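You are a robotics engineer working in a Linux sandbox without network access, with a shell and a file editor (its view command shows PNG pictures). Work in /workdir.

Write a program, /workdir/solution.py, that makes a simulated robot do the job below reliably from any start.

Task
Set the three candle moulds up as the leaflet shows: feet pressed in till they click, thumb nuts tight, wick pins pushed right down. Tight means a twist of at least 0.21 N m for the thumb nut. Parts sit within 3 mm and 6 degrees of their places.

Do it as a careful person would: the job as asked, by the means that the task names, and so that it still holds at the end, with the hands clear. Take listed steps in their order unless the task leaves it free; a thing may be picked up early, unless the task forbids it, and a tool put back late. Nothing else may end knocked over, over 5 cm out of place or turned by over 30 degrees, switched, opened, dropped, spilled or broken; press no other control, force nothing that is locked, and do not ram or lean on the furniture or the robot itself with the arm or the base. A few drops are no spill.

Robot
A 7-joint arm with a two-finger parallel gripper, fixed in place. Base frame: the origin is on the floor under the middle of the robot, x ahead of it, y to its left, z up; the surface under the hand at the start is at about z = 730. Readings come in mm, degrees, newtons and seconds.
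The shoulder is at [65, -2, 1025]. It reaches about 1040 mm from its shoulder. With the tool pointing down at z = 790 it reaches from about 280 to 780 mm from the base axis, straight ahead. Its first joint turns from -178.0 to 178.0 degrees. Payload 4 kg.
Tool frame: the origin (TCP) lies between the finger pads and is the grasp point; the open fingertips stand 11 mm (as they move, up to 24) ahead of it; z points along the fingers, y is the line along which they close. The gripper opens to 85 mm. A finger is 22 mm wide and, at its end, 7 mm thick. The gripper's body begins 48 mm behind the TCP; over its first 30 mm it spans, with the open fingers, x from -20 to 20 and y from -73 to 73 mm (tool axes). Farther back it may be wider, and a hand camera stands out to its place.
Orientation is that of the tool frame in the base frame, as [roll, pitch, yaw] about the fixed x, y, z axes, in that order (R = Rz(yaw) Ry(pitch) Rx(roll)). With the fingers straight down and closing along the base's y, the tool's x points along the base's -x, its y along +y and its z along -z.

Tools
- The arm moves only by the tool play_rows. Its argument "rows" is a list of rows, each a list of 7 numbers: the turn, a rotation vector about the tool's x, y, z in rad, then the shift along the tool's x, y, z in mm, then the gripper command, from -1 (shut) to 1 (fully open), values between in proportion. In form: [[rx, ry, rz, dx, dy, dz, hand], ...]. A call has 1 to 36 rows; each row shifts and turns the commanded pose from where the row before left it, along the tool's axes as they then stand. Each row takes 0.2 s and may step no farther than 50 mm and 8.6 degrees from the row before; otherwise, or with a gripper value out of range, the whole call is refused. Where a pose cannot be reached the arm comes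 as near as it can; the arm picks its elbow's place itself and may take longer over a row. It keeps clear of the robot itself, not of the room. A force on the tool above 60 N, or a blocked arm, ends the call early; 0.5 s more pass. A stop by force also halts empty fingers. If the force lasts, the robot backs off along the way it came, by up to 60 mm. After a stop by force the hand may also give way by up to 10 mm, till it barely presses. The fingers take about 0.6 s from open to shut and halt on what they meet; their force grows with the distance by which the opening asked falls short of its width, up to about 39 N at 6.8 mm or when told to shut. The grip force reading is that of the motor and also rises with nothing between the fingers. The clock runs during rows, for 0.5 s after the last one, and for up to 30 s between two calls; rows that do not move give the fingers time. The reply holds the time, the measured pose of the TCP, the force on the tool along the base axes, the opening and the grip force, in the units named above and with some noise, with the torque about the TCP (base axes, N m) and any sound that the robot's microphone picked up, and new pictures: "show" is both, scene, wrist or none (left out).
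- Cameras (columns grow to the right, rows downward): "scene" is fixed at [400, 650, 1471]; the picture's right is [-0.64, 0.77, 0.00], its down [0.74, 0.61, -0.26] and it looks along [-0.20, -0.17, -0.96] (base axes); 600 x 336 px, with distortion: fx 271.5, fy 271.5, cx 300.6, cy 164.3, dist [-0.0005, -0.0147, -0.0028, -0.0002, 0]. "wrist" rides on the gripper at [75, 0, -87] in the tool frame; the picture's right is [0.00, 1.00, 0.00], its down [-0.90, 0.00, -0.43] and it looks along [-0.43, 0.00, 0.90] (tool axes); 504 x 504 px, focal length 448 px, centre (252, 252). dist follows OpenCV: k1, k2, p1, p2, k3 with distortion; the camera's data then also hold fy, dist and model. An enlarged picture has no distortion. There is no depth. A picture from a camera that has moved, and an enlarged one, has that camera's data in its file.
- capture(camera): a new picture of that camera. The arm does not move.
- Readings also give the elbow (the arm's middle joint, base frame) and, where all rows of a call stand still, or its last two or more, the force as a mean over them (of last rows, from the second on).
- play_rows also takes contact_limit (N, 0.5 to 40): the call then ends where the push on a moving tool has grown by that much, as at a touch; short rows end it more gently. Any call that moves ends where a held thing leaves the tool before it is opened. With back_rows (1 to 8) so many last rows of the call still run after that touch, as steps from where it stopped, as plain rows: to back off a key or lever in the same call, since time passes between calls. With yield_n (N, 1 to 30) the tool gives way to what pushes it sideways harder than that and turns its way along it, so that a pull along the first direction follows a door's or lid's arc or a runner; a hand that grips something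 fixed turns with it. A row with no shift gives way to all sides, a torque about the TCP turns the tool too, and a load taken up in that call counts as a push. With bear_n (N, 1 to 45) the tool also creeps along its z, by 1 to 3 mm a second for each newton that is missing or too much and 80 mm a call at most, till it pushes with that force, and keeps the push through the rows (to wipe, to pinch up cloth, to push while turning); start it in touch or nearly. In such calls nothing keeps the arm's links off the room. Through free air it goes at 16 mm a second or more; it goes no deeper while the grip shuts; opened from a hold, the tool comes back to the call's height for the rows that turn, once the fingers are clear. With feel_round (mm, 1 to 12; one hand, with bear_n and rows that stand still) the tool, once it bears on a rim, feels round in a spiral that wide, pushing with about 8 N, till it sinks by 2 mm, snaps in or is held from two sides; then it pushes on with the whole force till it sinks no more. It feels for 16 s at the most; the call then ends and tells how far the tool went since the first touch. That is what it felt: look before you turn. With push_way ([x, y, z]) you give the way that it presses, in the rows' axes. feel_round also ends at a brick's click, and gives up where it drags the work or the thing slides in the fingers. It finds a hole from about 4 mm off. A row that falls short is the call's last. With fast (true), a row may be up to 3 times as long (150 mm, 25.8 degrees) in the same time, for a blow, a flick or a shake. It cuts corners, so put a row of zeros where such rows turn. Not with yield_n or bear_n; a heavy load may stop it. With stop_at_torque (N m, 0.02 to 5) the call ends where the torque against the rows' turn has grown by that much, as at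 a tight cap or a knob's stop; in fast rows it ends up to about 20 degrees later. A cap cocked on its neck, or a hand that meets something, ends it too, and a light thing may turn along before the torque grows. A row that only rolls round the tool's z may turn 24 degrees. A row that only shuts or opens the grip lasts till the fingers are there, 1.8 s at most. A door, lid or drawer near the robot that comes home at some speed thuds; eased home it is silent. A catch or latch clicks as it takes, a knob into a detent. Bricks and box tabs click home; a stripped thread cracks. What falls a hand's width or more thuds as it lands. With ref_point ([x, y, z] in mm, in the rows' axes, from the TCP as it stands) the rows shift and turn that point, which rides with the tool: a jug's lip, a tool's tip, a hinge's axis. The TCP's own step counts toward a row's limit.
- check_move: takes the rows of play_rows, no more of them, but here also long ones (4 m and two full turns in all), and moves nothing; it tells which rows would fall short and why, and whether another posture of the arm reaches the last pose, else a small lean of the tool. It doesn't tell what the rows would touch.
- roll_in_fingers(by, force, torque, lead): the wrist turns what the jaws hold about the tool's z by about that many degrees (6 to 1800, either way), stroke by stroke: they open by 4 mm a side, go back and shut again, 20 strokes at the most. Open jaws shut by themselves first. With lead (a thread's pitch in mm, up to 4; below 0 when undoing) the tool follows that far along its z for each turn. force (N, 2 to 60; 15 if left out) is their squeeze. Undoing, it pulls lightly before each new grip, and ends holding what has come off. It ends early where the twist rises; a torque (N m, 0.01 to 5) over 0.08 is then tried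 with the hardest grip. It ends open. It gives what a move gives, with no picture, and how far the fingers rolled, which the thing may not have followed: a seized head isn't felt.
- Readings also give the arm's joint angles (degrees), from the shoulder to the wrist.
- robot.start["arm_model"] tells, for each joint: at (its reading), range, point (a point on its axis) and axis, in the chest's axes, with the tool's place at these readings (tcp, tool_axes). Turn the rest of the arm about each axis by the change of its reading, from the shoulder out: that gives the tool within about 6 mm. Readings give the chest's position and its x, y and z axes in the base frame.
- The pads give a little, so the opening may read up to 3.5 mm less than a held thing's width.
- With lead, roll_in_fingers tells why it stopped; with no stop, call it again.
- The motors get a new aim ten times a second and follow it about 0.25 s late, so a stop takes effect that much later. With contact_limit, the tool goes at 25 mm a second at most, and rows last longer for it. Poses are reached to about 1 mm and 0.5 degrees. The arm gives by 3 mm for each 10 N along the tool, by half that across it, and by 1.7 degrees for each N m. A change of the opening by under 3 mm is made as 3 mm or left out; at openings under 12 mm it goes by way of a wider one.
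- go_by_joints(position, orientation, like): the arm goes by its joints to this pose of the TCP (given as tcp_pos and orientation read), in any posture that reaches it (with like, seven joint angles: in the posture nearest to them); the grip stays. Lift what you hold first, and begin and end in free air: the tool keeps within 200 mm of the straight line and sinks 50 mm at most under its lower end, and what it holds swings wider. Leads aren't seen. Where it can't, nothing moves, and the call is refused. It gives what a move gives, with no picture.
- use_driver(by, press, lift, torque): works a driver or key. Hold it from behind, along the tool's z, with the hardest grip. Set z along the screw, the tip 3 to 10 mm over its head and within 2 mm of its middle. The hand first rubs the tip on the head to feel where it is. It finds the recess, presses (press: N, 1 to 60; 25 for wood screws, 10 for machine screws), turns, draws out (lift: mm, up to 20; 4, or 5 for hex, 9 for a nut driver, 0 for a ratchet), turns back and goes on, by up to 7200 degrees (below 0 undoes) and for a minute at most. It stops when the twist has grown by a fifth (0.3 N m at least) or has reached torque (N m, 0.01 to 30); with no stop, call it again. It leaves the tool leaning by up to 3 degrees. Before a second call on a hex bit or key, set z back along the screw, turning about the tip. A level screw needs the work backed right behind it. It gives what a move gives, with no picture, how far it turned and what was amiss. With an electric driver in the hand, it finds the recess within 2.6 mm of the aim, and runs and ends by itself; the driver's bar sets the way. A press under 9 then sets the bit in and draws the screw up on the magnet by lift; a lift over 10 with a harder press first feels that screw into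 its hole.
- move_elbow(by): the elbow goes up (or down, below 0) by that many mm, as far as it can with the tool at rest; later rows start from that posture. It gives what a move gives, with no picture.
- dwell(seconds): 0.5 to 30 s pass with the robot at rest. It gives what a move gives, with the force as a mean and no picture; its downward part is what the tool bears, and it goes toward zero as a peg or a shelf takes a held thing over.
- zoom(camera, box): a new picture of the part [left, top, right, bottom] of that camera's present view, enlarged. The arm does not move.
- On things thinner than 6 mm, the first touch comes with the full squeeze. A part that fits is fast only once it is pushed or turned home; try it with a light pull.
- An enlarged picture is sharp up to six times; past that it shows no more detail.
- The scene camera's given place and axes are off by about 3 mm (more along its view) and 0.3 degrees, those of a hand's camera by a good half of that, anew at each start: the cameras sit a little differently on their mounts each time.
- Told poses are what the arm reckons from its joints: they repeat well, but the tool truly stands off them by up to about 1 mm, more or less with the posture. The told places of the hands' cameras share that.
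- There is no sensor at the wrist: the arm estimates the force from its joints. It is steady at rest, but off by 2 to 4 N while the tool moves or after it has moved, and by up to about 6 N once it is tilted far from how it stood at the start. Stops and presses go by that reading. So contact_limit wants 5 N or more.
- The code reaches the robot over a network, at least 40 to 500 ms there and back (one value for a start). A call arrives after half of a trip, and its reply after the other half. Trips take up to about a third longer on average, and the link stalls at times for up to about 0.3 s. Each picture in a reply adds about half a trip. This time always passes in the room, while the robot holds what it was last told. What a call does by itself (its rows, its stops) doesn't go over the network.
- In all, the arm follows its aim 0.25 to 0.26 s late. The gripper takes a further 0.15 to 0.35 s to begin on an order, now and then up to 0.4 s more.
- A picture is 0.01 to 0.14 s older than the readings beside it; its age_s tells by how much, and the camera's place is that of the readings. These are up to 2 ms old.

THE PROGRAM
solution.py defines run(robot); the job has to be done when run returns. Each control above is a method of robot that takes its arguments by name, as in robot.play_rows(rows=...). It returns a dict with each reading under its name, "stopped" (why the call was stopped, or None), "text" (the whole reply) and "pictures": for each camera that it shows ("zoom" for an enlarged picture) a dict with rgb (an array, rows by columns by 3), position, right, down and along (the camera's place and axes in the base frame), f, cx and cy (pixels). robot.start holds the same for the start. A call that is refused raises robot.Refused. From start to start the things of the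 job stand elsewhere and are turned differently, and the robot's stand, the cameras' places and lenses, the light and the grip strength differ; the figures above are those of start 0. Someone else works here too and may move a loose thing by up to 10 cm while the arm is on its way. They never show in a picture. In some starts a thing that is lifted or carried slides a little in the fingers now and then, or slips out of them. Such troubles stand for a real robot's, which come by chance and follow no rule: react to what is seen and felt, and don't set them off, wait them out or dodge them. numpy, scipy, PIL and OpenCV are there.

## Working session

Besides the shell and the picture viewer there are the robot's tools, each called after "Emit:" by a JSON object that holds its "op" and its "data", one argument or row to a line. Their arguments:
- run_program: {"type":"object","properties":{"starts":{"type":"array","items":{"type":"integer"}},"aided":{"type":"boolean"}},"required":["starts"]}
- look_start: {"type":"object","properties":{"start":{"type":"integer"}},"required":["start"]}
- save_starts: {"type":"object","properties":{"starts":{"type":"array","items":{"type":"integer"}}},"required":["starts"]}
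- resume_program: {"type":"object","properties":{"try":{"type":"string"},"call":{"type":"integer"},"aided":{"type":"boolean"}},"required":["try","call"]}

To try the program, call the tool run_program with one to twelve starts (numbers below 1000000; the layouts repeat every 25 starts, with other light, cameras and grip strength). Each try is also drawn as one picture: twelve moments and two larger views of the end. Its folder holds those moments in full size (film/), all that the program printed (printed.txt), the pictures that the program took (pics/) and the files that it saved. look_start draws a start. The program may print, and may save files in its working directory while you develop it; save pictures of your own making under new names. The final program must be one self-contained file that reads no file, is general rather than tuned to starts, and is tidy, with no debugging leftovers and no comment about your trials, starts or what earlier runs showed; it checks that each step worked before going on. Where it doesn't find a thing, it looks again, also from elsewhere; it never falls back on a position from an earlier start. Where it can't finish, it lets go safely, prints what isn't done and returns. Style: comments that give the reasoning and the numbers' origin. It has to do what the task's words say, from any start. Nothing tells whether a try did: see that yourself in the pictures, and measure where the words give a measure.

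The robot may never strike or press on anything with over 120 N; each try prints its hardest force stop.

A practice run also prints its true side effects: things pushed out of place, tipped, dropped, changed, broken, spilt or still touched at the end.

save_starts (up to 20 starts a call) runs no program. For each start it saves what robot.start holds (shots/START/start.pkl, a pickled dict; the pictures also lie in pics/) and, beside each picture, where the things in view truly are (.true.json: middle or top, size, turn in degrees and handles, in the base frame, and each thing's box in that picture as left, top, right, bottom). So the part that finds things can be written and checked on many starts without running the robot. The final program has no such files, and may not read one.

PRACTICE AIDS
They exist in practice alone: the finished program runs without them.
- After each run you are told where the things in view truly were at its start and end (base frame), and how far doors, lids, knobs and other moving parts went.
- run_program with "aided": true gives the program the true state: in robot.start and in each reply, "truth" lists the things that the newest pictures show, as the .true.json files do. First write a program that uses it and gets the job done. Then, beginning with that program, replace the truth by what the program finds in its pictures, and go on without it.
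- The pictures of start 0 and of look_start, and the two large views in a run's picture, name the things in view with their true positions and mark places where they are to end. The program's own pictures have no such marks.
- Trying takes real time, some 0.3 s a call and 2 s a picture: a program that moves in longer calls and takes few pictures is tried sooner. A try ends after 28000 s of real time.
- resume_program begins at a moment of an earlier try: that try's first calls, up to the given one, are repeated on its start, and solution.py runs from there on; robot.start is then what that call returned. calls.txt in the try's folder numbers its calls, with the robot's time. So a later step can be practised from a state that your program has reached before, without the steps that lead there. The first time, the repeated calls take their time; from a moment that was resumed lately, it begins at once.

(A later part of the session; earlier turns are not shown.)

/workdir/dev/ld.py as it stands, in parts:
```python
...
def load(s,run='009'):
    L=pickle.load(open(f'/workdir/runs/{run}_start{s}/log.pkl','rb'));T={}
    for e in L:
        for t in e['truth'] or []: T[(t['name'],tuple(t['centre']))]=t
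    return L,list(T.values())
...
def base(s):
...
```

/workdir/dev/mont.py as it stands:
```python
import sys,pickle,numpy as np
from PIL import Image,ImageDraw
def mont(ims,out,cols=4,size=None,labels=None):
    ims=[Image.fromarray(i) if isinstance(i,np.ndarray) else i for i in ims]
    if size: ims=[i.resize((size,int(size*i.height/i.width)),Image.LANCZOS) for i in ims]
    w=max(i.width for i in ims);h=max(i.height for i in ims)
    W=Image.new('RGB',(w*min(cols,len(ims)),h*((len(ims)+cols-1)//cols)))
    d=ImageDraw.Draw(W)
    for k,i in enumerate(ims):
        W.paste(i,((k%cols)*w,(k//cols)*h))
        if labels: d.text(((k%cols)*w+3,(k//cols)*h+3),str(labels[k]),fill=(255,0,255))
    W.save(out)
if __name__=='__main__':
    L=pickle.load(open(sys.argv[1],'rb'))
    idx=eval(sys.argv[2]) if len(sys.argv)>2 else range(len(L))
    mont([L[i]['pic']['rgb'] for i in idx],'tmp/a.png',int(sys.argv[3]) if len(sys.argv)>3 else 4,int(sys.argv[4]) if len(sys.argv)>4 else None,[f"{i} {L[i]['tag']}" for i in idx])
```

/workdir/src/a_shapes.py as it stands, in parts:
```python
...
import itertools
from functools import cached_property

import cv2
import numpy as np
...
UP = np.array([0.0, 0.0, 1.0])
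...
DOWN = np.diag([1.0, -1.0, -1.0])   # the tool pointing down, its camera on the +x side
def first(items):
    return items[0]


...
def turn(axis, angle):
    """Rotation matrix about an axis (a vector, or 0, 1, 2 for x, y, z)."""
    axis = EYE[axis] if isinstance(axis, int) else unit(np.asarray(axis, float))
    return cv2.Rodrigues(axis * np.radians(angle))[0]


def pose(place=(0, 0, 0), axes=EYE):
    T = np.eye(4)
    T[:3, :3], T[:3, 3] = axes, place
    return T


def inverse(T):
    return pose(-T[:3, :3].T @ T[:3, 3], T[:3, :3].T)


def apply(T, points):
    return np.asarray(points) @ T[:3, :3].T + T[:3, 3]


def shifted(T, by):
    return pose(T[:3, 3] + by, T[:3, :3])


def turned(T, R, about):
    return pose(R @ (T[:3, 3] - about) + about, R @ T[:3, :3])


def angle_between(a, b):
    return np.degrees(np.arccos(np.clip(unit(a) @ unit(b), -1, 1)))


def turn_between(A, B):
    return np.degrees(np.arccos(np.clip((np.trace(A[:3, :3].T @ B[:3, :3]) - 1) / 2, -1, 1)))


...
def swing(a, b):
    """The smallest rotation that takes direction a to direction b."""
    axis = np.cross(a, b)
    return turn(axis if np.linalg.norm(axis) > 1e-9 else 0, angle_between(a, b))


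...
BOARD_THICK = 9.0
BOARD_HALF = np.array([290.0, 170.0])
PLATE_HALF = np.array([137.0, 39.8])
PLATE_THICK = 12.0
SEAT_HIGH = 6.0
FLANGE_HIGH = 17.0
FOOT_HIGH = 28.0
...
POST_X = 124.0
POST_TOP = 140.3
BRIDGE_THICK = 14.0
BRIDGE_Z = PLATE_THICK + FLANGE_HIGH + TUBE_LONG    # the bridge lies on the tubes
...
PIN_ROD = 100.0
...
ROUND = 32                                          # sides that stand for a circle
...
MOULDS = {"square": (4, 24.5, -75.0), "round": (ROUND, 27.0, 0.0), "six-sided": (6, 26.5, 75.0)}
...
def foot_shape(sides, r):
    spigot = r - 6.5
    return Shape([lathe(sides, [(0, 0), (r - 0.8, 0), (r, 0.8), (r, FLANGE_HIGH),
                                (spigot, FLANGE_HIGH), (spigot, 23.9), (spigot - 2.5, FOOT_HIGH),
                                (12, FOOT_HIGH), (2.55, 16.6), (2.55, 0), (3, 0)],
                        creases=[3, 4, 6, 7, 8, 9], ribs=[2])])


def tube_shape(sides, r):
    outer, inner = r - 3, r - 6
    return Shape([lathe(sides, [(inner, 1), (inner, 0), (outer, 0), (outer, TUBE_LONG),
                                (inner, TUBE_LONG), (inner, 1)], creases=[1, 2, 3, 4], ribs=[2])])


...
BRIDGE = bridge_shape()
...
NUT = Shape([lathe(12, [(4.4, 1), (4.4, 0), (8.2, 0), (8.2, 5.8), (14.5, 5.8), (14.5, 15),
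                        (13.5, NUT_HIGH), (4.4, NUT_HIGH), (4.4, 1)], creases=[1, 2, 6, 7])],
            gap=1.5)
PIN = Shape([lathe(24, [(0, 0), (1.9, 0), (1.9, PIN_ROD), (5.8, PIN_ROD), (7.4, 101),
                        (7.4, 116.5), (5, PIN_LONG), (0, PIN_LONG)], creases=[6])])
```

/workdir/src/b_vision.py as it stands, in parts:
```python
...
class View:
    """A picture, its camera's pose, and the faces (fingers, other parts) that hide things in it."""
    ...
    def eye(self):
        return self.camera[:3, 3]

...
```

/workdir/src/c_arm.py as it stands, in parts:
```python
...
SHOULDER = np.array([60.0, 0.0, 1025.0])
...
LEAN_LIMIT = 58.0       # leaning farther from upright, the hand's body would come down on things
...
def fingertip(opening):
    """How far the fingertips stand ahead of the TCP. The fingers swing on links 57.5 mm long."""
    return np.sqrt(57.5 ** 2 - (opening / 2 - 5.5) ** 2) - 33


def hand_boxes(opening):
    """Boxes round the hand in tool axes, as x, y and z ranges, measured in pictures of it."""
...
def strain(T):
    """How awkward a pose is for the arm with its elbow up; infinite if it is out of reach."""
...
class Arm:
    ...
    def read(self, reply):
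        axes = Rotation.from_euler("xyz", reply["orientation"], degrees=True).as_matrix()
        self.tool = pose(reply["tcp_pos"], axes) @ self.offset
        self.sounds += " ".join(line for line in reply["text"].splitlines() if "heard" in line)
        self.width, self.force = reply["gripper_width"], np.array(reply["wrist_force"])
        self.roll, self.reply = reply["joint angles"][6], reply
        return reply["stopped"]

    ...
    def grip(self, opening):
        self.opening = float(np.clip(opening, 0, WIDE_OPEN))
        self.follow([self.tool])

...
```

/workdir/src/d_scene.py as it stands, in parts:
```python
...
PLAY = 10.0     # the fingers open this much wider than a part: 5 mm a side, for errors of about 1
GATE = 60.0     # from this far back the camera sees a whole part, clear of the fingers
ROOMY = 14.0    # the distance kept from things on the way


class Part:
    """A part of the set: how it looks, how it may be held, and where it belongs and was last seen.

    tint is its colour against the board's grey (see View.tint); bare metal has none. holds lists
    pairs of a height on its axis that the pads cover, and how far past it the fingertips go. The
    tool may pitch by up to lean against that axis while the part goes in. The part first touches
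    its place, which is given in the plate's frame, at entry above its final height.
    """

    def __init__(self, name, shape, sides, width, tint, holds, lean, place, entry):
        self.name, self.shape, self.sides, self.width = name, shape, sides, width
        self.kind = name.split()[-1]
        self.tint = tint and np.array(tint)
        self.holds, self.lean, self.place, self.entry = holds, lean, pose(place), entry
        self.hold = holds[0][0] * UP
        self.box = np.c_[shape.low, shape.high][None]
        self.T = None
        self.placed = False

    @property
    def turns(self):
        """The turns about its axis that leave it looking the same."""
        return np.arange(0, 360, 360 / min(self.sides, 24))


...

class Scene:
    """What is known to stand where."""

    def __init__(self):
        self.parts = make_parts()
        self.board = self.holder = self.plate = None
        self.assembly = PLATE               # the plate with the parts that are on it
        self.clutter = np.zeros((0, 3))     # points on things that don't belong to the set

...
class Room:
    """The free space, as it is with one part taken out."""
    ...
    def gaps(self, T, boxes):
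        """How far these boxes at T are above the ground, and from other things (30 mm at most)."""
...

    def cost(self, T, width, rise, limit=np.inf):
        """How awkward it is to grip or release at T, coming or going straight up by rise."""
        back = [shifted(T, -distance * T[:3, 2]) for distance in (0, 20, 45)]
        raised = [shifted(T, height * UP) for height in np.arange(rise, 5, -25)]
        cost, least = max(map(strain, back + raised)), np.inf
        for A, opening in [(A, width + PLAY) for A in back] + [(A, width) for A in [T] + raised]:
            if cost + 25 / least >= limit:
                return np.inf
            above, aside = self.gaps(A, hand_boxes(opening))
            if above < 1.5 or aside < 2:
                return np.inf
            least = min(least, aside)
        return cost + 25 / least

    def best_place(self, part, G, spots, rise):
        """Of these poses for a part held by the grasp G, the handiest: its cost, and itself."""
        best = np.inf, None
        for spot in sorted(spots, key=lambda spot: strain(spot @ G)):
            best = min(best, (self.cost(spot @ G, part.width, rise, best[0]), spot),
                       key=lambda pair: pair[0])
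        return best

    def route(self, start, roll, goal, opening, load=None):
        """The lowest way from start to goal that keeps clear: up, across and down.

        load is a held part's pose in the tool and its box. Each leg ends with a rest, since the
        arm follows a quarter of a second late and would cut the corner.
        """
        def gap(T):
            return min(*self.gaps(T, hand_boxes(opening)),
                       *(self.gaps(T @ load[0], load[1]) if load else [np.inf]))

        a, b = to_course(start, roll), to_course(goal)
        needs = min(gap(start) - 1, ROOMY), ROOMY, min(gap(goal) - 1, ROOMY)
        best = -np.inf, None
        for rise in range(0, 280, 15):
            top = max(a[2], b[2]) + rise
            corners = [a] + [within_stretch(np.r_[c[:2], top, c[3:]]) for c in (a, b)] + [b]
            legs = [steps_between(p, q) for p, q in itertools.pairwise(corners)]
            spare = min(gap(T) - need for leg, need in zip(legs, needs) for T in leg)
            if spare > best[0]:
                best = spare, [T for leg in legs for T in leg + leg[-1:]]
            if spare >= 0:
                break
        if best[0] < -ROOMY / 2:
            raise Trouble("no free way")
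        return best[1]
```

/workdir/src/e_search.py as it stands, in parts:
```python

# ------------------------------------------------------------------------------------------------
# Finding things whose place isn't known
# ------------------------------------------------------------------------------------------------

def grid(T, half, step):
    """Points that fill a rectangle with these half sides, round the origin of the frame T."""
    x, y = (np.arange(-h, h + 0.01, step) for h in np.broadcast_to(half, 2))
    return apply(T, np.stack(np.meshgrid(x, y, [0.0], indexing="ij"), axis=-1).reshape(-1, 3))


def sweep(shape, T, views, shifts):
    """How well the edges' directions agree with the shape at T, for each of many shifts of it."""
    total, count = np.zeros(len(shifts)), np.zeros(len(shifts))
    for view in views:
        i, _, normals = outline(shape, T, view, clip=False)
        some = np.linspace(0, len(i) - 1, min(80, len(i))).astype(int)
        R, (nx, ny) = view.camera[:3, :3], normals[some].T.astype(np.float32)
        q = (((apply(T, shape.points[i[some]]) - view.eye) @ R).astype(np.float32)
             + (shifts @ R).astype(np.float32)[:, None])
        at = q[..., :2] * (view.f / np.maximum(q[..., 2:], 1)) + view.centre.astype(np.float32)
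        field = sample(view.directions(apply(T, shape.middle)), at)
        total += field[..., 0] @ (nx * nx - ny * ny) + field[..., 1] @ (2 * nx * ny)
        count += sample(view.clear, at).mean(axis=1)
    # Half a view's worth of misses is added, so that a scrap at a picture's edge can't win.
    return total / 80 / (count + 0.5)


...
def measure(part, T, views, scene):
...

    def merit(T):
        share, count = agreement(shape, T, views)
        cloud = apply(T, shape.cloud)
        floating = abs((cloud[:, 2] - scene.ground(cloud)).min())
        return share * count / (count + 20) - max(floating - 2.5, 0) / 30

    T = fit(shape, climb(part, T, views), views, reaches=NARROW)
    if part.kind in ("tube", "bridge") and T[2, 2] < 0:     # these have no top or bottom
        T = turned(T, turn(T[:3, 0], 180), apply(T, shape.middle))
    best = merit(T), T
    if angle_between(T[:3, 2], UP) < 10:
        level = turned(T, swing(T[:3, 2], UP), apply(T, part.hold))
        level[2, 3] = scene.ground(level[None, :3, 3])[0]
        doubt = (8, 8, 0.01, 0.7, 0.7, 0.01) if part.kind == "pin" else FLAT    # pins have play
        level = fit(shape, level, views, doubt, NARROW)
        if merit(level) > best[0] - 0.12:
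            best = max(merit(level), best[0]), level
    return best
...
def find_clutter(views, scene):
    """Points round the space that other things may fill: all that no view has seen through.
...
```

View /workdir/tmp/a.png

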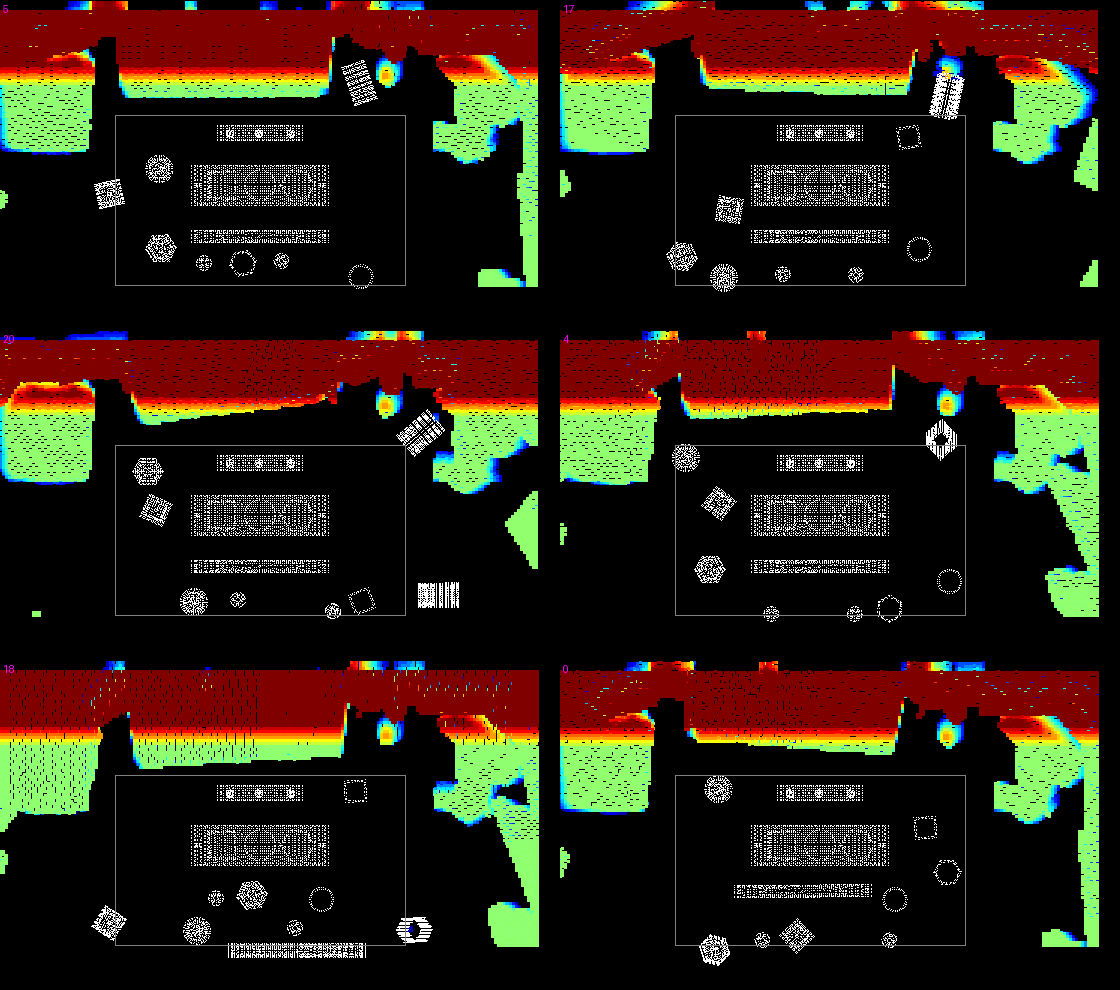

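```bash
cd /workdir && python - <<'E'
s=open('src/d_scene.py').read()
a=s.index('class Part:'); b=s.index('class Scene:')
s=s[:a]+'''class Grasp(NamedTuple):
    T: np.ndarray       # the tool's pose in the part's frame
    width: float
    cost: float
    direct: bool        # whether the part can go into its place with it
    style: tuple        # the same for grasps that differ only by the part's symmetry


class Part:
    """A part of the set: how it looks, how it may be held, and where it belongs and was last seen.

    tint is its colour against the board's grey (see View.tint); bare metal has none. holds lists
    pairs of a height on its axis that the pads cover, and how far past it the fingertips go, the
    best first. The tool may pitch by up to lean against that axis while the part goes in. The part
    first touches its place, given in the plate's frame, at entry above its final height.
    """

    def __init__(self, name, shape, sides, width, tint, holds, lean, place, entry):
        self.name, self.shape, self.sides, self.width = name, shape, sides, width
        self.kind = name.split()[-1]
        self.tint = tint and np.array(tint)
        self.holds, self.lean, self.place, self.entry = holds, lean, pose(place), entry
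        self.hold = holds[0][0] * UP
        self.box = np.c_[shape.low, shape.high][None]
        self.turns = [pose(axes=turn(2, angle)) for angle in np.arange(0, 360, 360 / min(sides, 24))]
        self.ends = [np.eye(4)]     # a tube and the bridge are the same upside down
        if self.kind in ("tube", "bridge"):
            self.ends.append(turned(np.eye(4), turn(0, 180), shape.middle))
        self.T = None
        self.placed = False
        self.failed = []            # tool poses from which taking it has gone wrong

    def like(self, T, other):
        """The pose that looks the same as T and is turned least from the other one."""
        T = min((T @ end @ spin for end in self.ends for spin in self.turns),
                key=lambda A: turn_between(A, other))
        if self.sides == ROUND:
            T = pose(T[:3, 3], swing(other[:3, 2], T[:3, 2]) @ other[:3, :3])
        return T

    def grasps(self):
        """All ways to bring the pads onto two opposite sides.

        Weak grasps are shallow, near a pad's edge, or across corners. They are for parts that lie
        badly, and only serve to stand them up; but a pin can't stand, and needs little grip.
        """
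        sides = [(15 if self.kind == "nut" else 0, self.width)]
        if self.sides == 6:
            sides.append((30, self.width / np.cos(np.radians(30))))
        for (angle, width), pitch, (rank, (height, bite)), aside in itertools.product(
                sides, np.arange(-180, 180, 7.5), enumerate(self.holds), (0, -6, 6)):
            weak = (width != self.width) + (bite < 4) + (aside != 0)
            direct = abs(pitch) <= self.lean and (not weak or self.kind == "pin")
            R = turn(2, angle) @ DOWN @ turn(1, pitch)
            T = pose(height * UP + R @ [aside, 0, bite - fingertip(width)], R)
            for spin in self.turns:
                yield Grasp(spin @ T, width, rank / 2 + 2 * weak, direct, (angle, pitch, rank, aside))


def make_parts():
    """The parts in the leaflet's order."""
    red, blue, green = (0.9, -0.15), (-0.45, 0.45), (-0.55, -0.5)
    feet = [Part(f"{name} foot", foot_shape(sides, r), sides, 2 * r, tint,
                 [(14, 5), (16, 4.5), (11, 6)], 16, (x, 0, PLATE_THICK), SEAT_HIGH)
            for (name, (sides, r, x)), tint in zip(MOULDS.items(), (red, blue, green))]
    tubes = [Part(f"{name} tube", tube_shape(sides, r), sides, 2 * r - 6, None,
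                  [(60, 10), (68, 10), (48, 10)], 16, (x, 0, PLATE_THICK + FLANGE_HIGH),
                  FOOT_HIGH - FLANGE_HIGH)
             for name, (sides, r, x) in MOULDS.items()]
    bridge = Part("bridge", BRIDGE, 2, 24, (0.12, -0.2), [(8, 5), (10, 3), (11, 2)], 8,
                  (0, 0, BRIDGE_Z), POST_TOP - BRIDGE_Z)
    top = BRIDGE_Z + BRIDGE_THICK
    nuts = [Part("thumb nut", NUT, 12, 29, (0.1, -0.45), [(10, 6.5), (11, 5), (11, 2.5)], 0,
                 (x, 0, top), POST_TOP - top) for x in (-POST_X, POST_X)]
    pins = [Part("wick pin", PIN, ROUND, 14.8, (0.2, -0.2), [(111, 7), (113, 6), (113, 3)], 45,
                 (x, 0, top - PIN_ROD), PIN_ROD) for _, _, x in MOULDS.values()]
    return feet + tubes + [bridge] + nuts + pins


'''+s[b:]
a=s.index('    def cost(self'); b=s.index('    def route(')
s=s[:a]+'''    def cost(self, T, width, rise, limit=np.inf):
        """How awkward it is to grip or let go at T; infinite where it would be over the limit.

        The open hand comes or goes along its axis, and the shut hand straight up by rise.
        """
        back = [backed(T, distance) for distance in (0, 20, 40, GATE)]
        raised = [shifted(T, height * UP) for height in np.arange(rise, 5, -25)]
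        cost, least = max(map(strain, back + raised)), np.inf
        for A, opening in [(T, width)] + [(A, width + PLAY) for A in back] + [
                (A, width) for A in raised]:
            if cost + 25 / least >= limit:
                return np.inf
            above, aside = self.gaps(A, hand_boxes(opening))
            if above < 1.5 or aside < 2:
                return np.inf
            least = min(least, aside)
        return cost + 25 / least

    def best_spot(self, G, width, spots, rise):
        """Of these poses for a part held with the tool at G, the handiest, after its cost."""
        best = np.inf, None
        for least, spot in sorted(((strain(spot @ G), spot) for spot in spots), key=first):
            if least + 25 / 30 >= best[0]:
                break
            best = min(best, (self.cost(spot @ G, width, rise, best[0]), spot), key=first)
        return best

    def free_spots(self, part, tilt=0):
        """Poses for a part on the roomiest few spots of the board within easy reach."""
        board = self.scene.board
        corners = apply(self.scene.plate, grid(np.eye(4), PLATE_HALF, 19.9))
        things = cKDTree(np.r_[self.points, corners][:, :2])
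        points = grid(shifted(board, BOARD_THICK * UP), BOARD_HALF - 50, 20)
        merit = (np.minimum(things.query(points[:, :2])[0], 90)
                 - abs(np.linalg.norm((points - SHOULDER)[:, :2], axis=1) - 460) / 8)
        R = turn(0, tilt)
        standing = pose(-(part.shape.cloud @ R[2]).min() * UP, R)
        spots = []
        while len(spots) < 70 and merit.max() > -np.inf:
            point = points[merit.argmax()]
            merit[np.linalg.norm(points - point, axis=1) < 35] = -np.inf
            for yaw in range(0, 360, 15):
                T = pose(point, board[:3, :3] @ turn(2, yaw)) @ standing
                cloud = apply(T, part.shape.cloud[::3])
                if (things.query(cloud[:, :2])[0].min() > 20
                        and (abs(apply(inverse(board), cloud)[:, :2]) < BOARD_HALF - 10).all()):
                    spots.append(T)
        return spots

    def plan(self, part, spots, rise, direct):
        """The best way to take a part to one of these poses.

        Returns the cost of taking it, that of setting it down, the part's pose and the grasp.
        """
        options = []
        for T, grasp in itertools.product([part.T @ end for end in part.ends], part.grasps()):
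            tool = T @ grasp.T
            if (grasp.direct or not direct) and -tool[2, 2] > np.cos(np.radians(LEAN_LIMIT)):
                again = sum(turn_between(tool, other) < 25 for other in part.failed)
                options.append((strain(tool), grasp.cost + 3 * again, T, grasp))
        best, settings = (np.inf, 0, None, None), {}
        for least, extra, T, grasp in sorted(options, key=lambda option: sum(option[:2])):
            limit = sum(best[:2]) - extra - settings.get(grasp.style, 25 / 30)
            taking = extra + self.cost(T @ grasp.T, grasp.width, LIFT, limit) if least < limit \\
                else np.inf
            if taking < np.inf:
                if grasp.style not in settings:
                    settings[grasp.style] = self.best_spot(grasp.T, grasp.width, spots, rise)[0]
                best = min(best, (taking, settings[grasp.style], T, grasp),
                           key=lambda option: sum(option[:2]))
        return best

'''+s[b:]
s=s.replace("ROOMY = 14.0","LIFT = 50.0     # draws a pin out of its holder, which is 40 mm high\nROOMY = 14.0")
open('src/d_scene.py','w').write(s)
s=open('src/a_shapes.py').read()
s=s.replace("from functools import cached_property\n","from functools import cached_property\nfrom typing import NamedTuple\n")
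s=s.replace("def turned(",'''def backed(T, distance):
    return shifted(T, -distance * T[:3, 2])


def turned(''')
e=open('src/e_search.py').read()
a=e.index('def grid('); b=e.index('def sweep(')
g=e[a:b]; e=e[:a]+e[b:]
e=e.replace('''    if part.kind in ("tube", "bridge") and T[2, 2] < 0:     # these have no top or bottom
        T = turned(T, turn(T[:3, 0], 180), apply(T, shape.middle))
''','''    T = max((T @ end for end in part.ends), key=lambda A: A[2, 2])
''')
open('src/e_search.py','w').write(e)
s=s.replace("# ------------------------------------------------------------------------------------------------\n# Shapes.",g+"# ------------------------------------------------------------------------------------------------\n# Shapes.")
open('src/a_shapes.py','w').write(s)
E
cat > tmp/s9.py <<'E'
exec(open('dev/ld.py').read())
for s in eval(sys.argv[1]):
    sc,vs,TT=base(s)
    for p,T in zip(sc.parts,pickle.load(open(f'tmp/found{s}.pkl','rb'))[0]): p.T=T
    if s==22: sc.parts[5].T=None
    sc.clutter=find_clutter(vs,sc); print('==',s)
    for p in sc.parts:
        if p.T is not None:
            t0=time.time(); room=Room(sc,p); places=[sc.plate@p.place@t for t in p.turns]
            a,b,T,g=room.plan(p,places,p.entry+20,True); t1=time.time()
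            txt=f"{p.name:15s} r{np.hypot(*p.T[:2,3]):.0f} t{angle_between(p.T[:3,2],UP):.0f} direct {a:.1f}+{b:.1f} {g and tuple(map(float,g.style))} {t1-t0:.1f}s"
            if a+b>{'bridge':13,'nut':9,'pin':9}.get(p.kind,7):
                if p.kind!='pin':
                    a,b,T,g=room.plan(p,room.free_spots(p),20,False); txt+=f" | stage {a:.1f}+{b:.1f} {g and tuple(map(float,g.style))} {time.time()-t1:.1f}s"
                print(txt)
            elif t1-t0>3: print(txt)
        p.T=sc.plate@p.place; p.placed=True
E
export OMP_NUM_THREADS=1; (python tmp/s9.py "[0,1,2,4,5,9]" > tmp/o1.txt 2>&1 &  python tmp/s9.py "[14,16,17,18,20,22]" > tmp/o2.txt 2>&1; wait); cat tmp/o1.txt tmp/o2.txt
```

```text
src:816: RuntimeWarning: invalid value encountered in scalar subtract
== 0
bridge          r503 t0 direct 5.4+8.1 (0.0, 0.0, 0.0, 0.0) 0.1s | stage 5.4+0.8 (0.0, 0.0, 0.0, 0.0) 1.2s
wick pin        r610 t0 direct 1.3+3.6 (0.0, 0.0, 1.0, 0.0) 5.2s
wick pin        r640 t1 direct 1.3+3.6 (0.0, 0.0, 1.0, 0.0) 5.4s
wick pin        r672 t1 direct 1.3+3.6 (0.0, 0.0, 1.0, 0.0) 5.2s
== 1
six-sided tube  r408 t89 direct inf+0.0 None 0.1s | stage 6.2+4.1 (30.0, 45.0, 0.0, 0.0) 6.2s
wick pin        r742 t1 direct 1.4+4.5 (0.0, 7.5, 1.0, 0.0) 4.9s
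wick pin        r678 t0 direct 1.3+3.6 (0.0, 0.0, 1.0, 0.0) 5.1s
wick pin        r710 t1 direct 1.3+3.6 (0.0, 0.0, 1.0, 0.0) 5.2s
== 2
square tube     r332 t90 direct inf+0.0 None 0.0s | stage 4.3+4.1 (0.0, 45.0, 0.0, 0.0) 4.2s
thumb nut       r527 t43 direct inf+0.0 None 0.1s | stage 4.6+1.2 (15.0, -15.0, 1.0, 6.0) 3.4s
wick pin        r701 t1 direct 1.3+3.6 (0.0, 0.0, 1.0, 0.0) 4.6s
wick pin        r635 t1 direct 1.3+3.6 (0.0, 0.0, 1.0, 0.0) 5.3s
wick pin        r667 t1 direct 1.3+3.6 (0.0, 0.0, 1.0, 0.0) 5.3s
== 4
square foot     r780 t0 direct inf+0.0 None 0.1s | stage 4.3+0.9 (0.0, 7.5, 0.0, 0.0) 0.2s
round foot      r889 t0 direct inf+0.0 None 0.1s | stage 2.3+2.3 (0.0, 30.0, 0.0, 0.0) 0.7s
wick pin        r660 t1 direct 1.3+3.6 (0.0, 0.0, 1.0, 0.0) 4.6s
wick pin        r732 t1 direct 1.4+4.4 (0.0, 7.5, 1.0, 0.0) 5.9s
wick pin        r695 t1 direct 1.3+3.6 (0.0, 0.0, 1.0, 0.0) 5.2s
== 5
square foot     r755 t14 direct inf+0.0 None 0.0s | stage 1.7+1.6 (0.0, 22.5, 0.0, 0.0) 0.7s
square tube     r626 t89 direct inf+0.0 None 0.0s | stage 9.5+3.1 (0.0, -37.5, 1.0, 0.0) 1.3s
wick pin        r672 t1 direct 1.3+3.6 (0.0, 0.0, 1.0, 0.0) 5.2s
wick pin        r610 t0 direct 1.3+3.6 (0.0, 0.0, 1.0, 0.0) 5.7s
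wick pin        r640 t1 direct 1.3+3.6 (0.0, 0.0, 1.0, 0.0) 5.4s
== 9
round tube      r312 t88 direct inf+0.0 None 0.1s | stage 3.8+4.1 (0.0, 45.0, 0.0, 0.0) 4.6s
wick pin        r700 t1 direct 1.3+3.6 (0.0, 0.0, 1.0, 0.0) 4.8s
wick pin        r634 t1 direct 1.3+3.6 (0.0, 0.0, 1.0, 0.0) 5.0s
wick pin        r666 t1 direct 1.3+3.6 (0.0, 0.0, 1.0, 0.0) 5.1s
== 14
thumb nut       r393 t41 direct inf+0.0 None 0.1s | stage 2.4+1.2 (15.0, -15.0, 1.0, 0.0) 1.2s
wick pin        r701 t1 direct 1.3+3.6 (0.0, 0.0, 1.0, 0.0) 4.9s
wick pin        r634 t1 direct 1.3+3.6 (0.0, 0.0, 1.0, 0.0) 5.5s
wick pin        r667 t1 direct 1.3+3.6 (0.0, 0.0, 1.0, 0.0) 5.4s
== 16
thumb nut       r375 t52 direct inf+0.0 None 0.0s | stage 5.0+3.1 (15.0, -37.5, 2.0, 0.0) 1.7s
wick pin        r713 t1 direct 1.3+3.6 (0.0, 0.0, 1.0, 0.0) 5.2s
wick pin        r692 t1 direct 1.3+3.6 (0.0, 0.0, 1.0, 0.0) 5.5s
wick pin        r673 t0 direct 1.3+3.6 (0.0, 0.0, 1.0, 0.0) 5.2s
== 17
six-sided tube  r760 t76 direct inf+0.0 None 0.0s | stage 7.1+5.2 (30.0, -52.5, 0.0, -6.0) 2.9s
wick pin        r716 t1 direct 1.3+3.6 (0.0, 0.0, 1.0, 0.0) 5.1s
wick pin        r708 t1 direct 1.3+3.6 (0.0, 0.0, 1.0, 0.0) 5.2s
wick pin        r703 t0 direct 1.3+3.6 (0.0, 0.0, 1.0, 0.0) 5.1s
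== 18
square foot     r798 t12 direct inf+0.0 None 0.0s | stage 1.5+2.3 (0.0, 30.0, 0.0, 0.0) 0.5s
bridge          r453 t25 direct inf+0.0 None 0.0s | stage 6.3+0.8 (0.0, 0.0, 1.0, 0.0) 1.1s
thumb nut       r643 t0 direct inf+0.0 None 0.1s | stage 0.8+0.8 (15.0, 0.0, 0.0, 0.0) 0.4s
wick pin        r704 t1 direct 1.4+4.5 (0.0, 7.5, 1.0, 0.0) 5.7s
wick pin        r737 t1 direct 1.4+4.4 (0.0, 7.5, 1.0, 0.0) 5.7s
wick pin        r772 t1 direct 2.1+4.4 (0.0, 7.5, 1.0, 0.0) 6.0s
== 20
round tube      r731 t89 direct inf+0.0 None 0.1s | stage 4.2+4.1 (0.0, -45.0, 0.0, 0.0) 3.6s
six-sided tube  r891 t90 direct inf+0.0 None 0.0s | stage 7.9+4.1 (30.0, -45.0, 1.0, -6.0) 0.8s
wick pin        r688 t1 direct 1.3+3.6 (0.0, 0.0, 1.0, 0.0) 5.1s
wick pin        r661 t0 direct 1.3+3.6 (0.0, 0.0, 1.0, 0.0) 5.2s
wick pin        r720 t1 direct 1.4+4.5 (0.0, 7.5, 1.0, 0.0) 5.7s
== 22
thumb nut       r452 t38 direct inf+0.0 None 0.0s | stage 1.7+1.6 (15.0, -22.5, 1.0, 0.0) 0.4s
wick pin        r717 t1 direct 1.3+3.6 (0.0, 0.0, 1.0, 0.0) 4.9s
wick pin        r709 t1 direct 1.3+3.6 (0.0, 0.0, 1.0, 0.0) 5.2s
wick pin        r704 t0 direct 1.3+3.6 (0.0, 0.0, 1.0, 0.0) 4.8s
```

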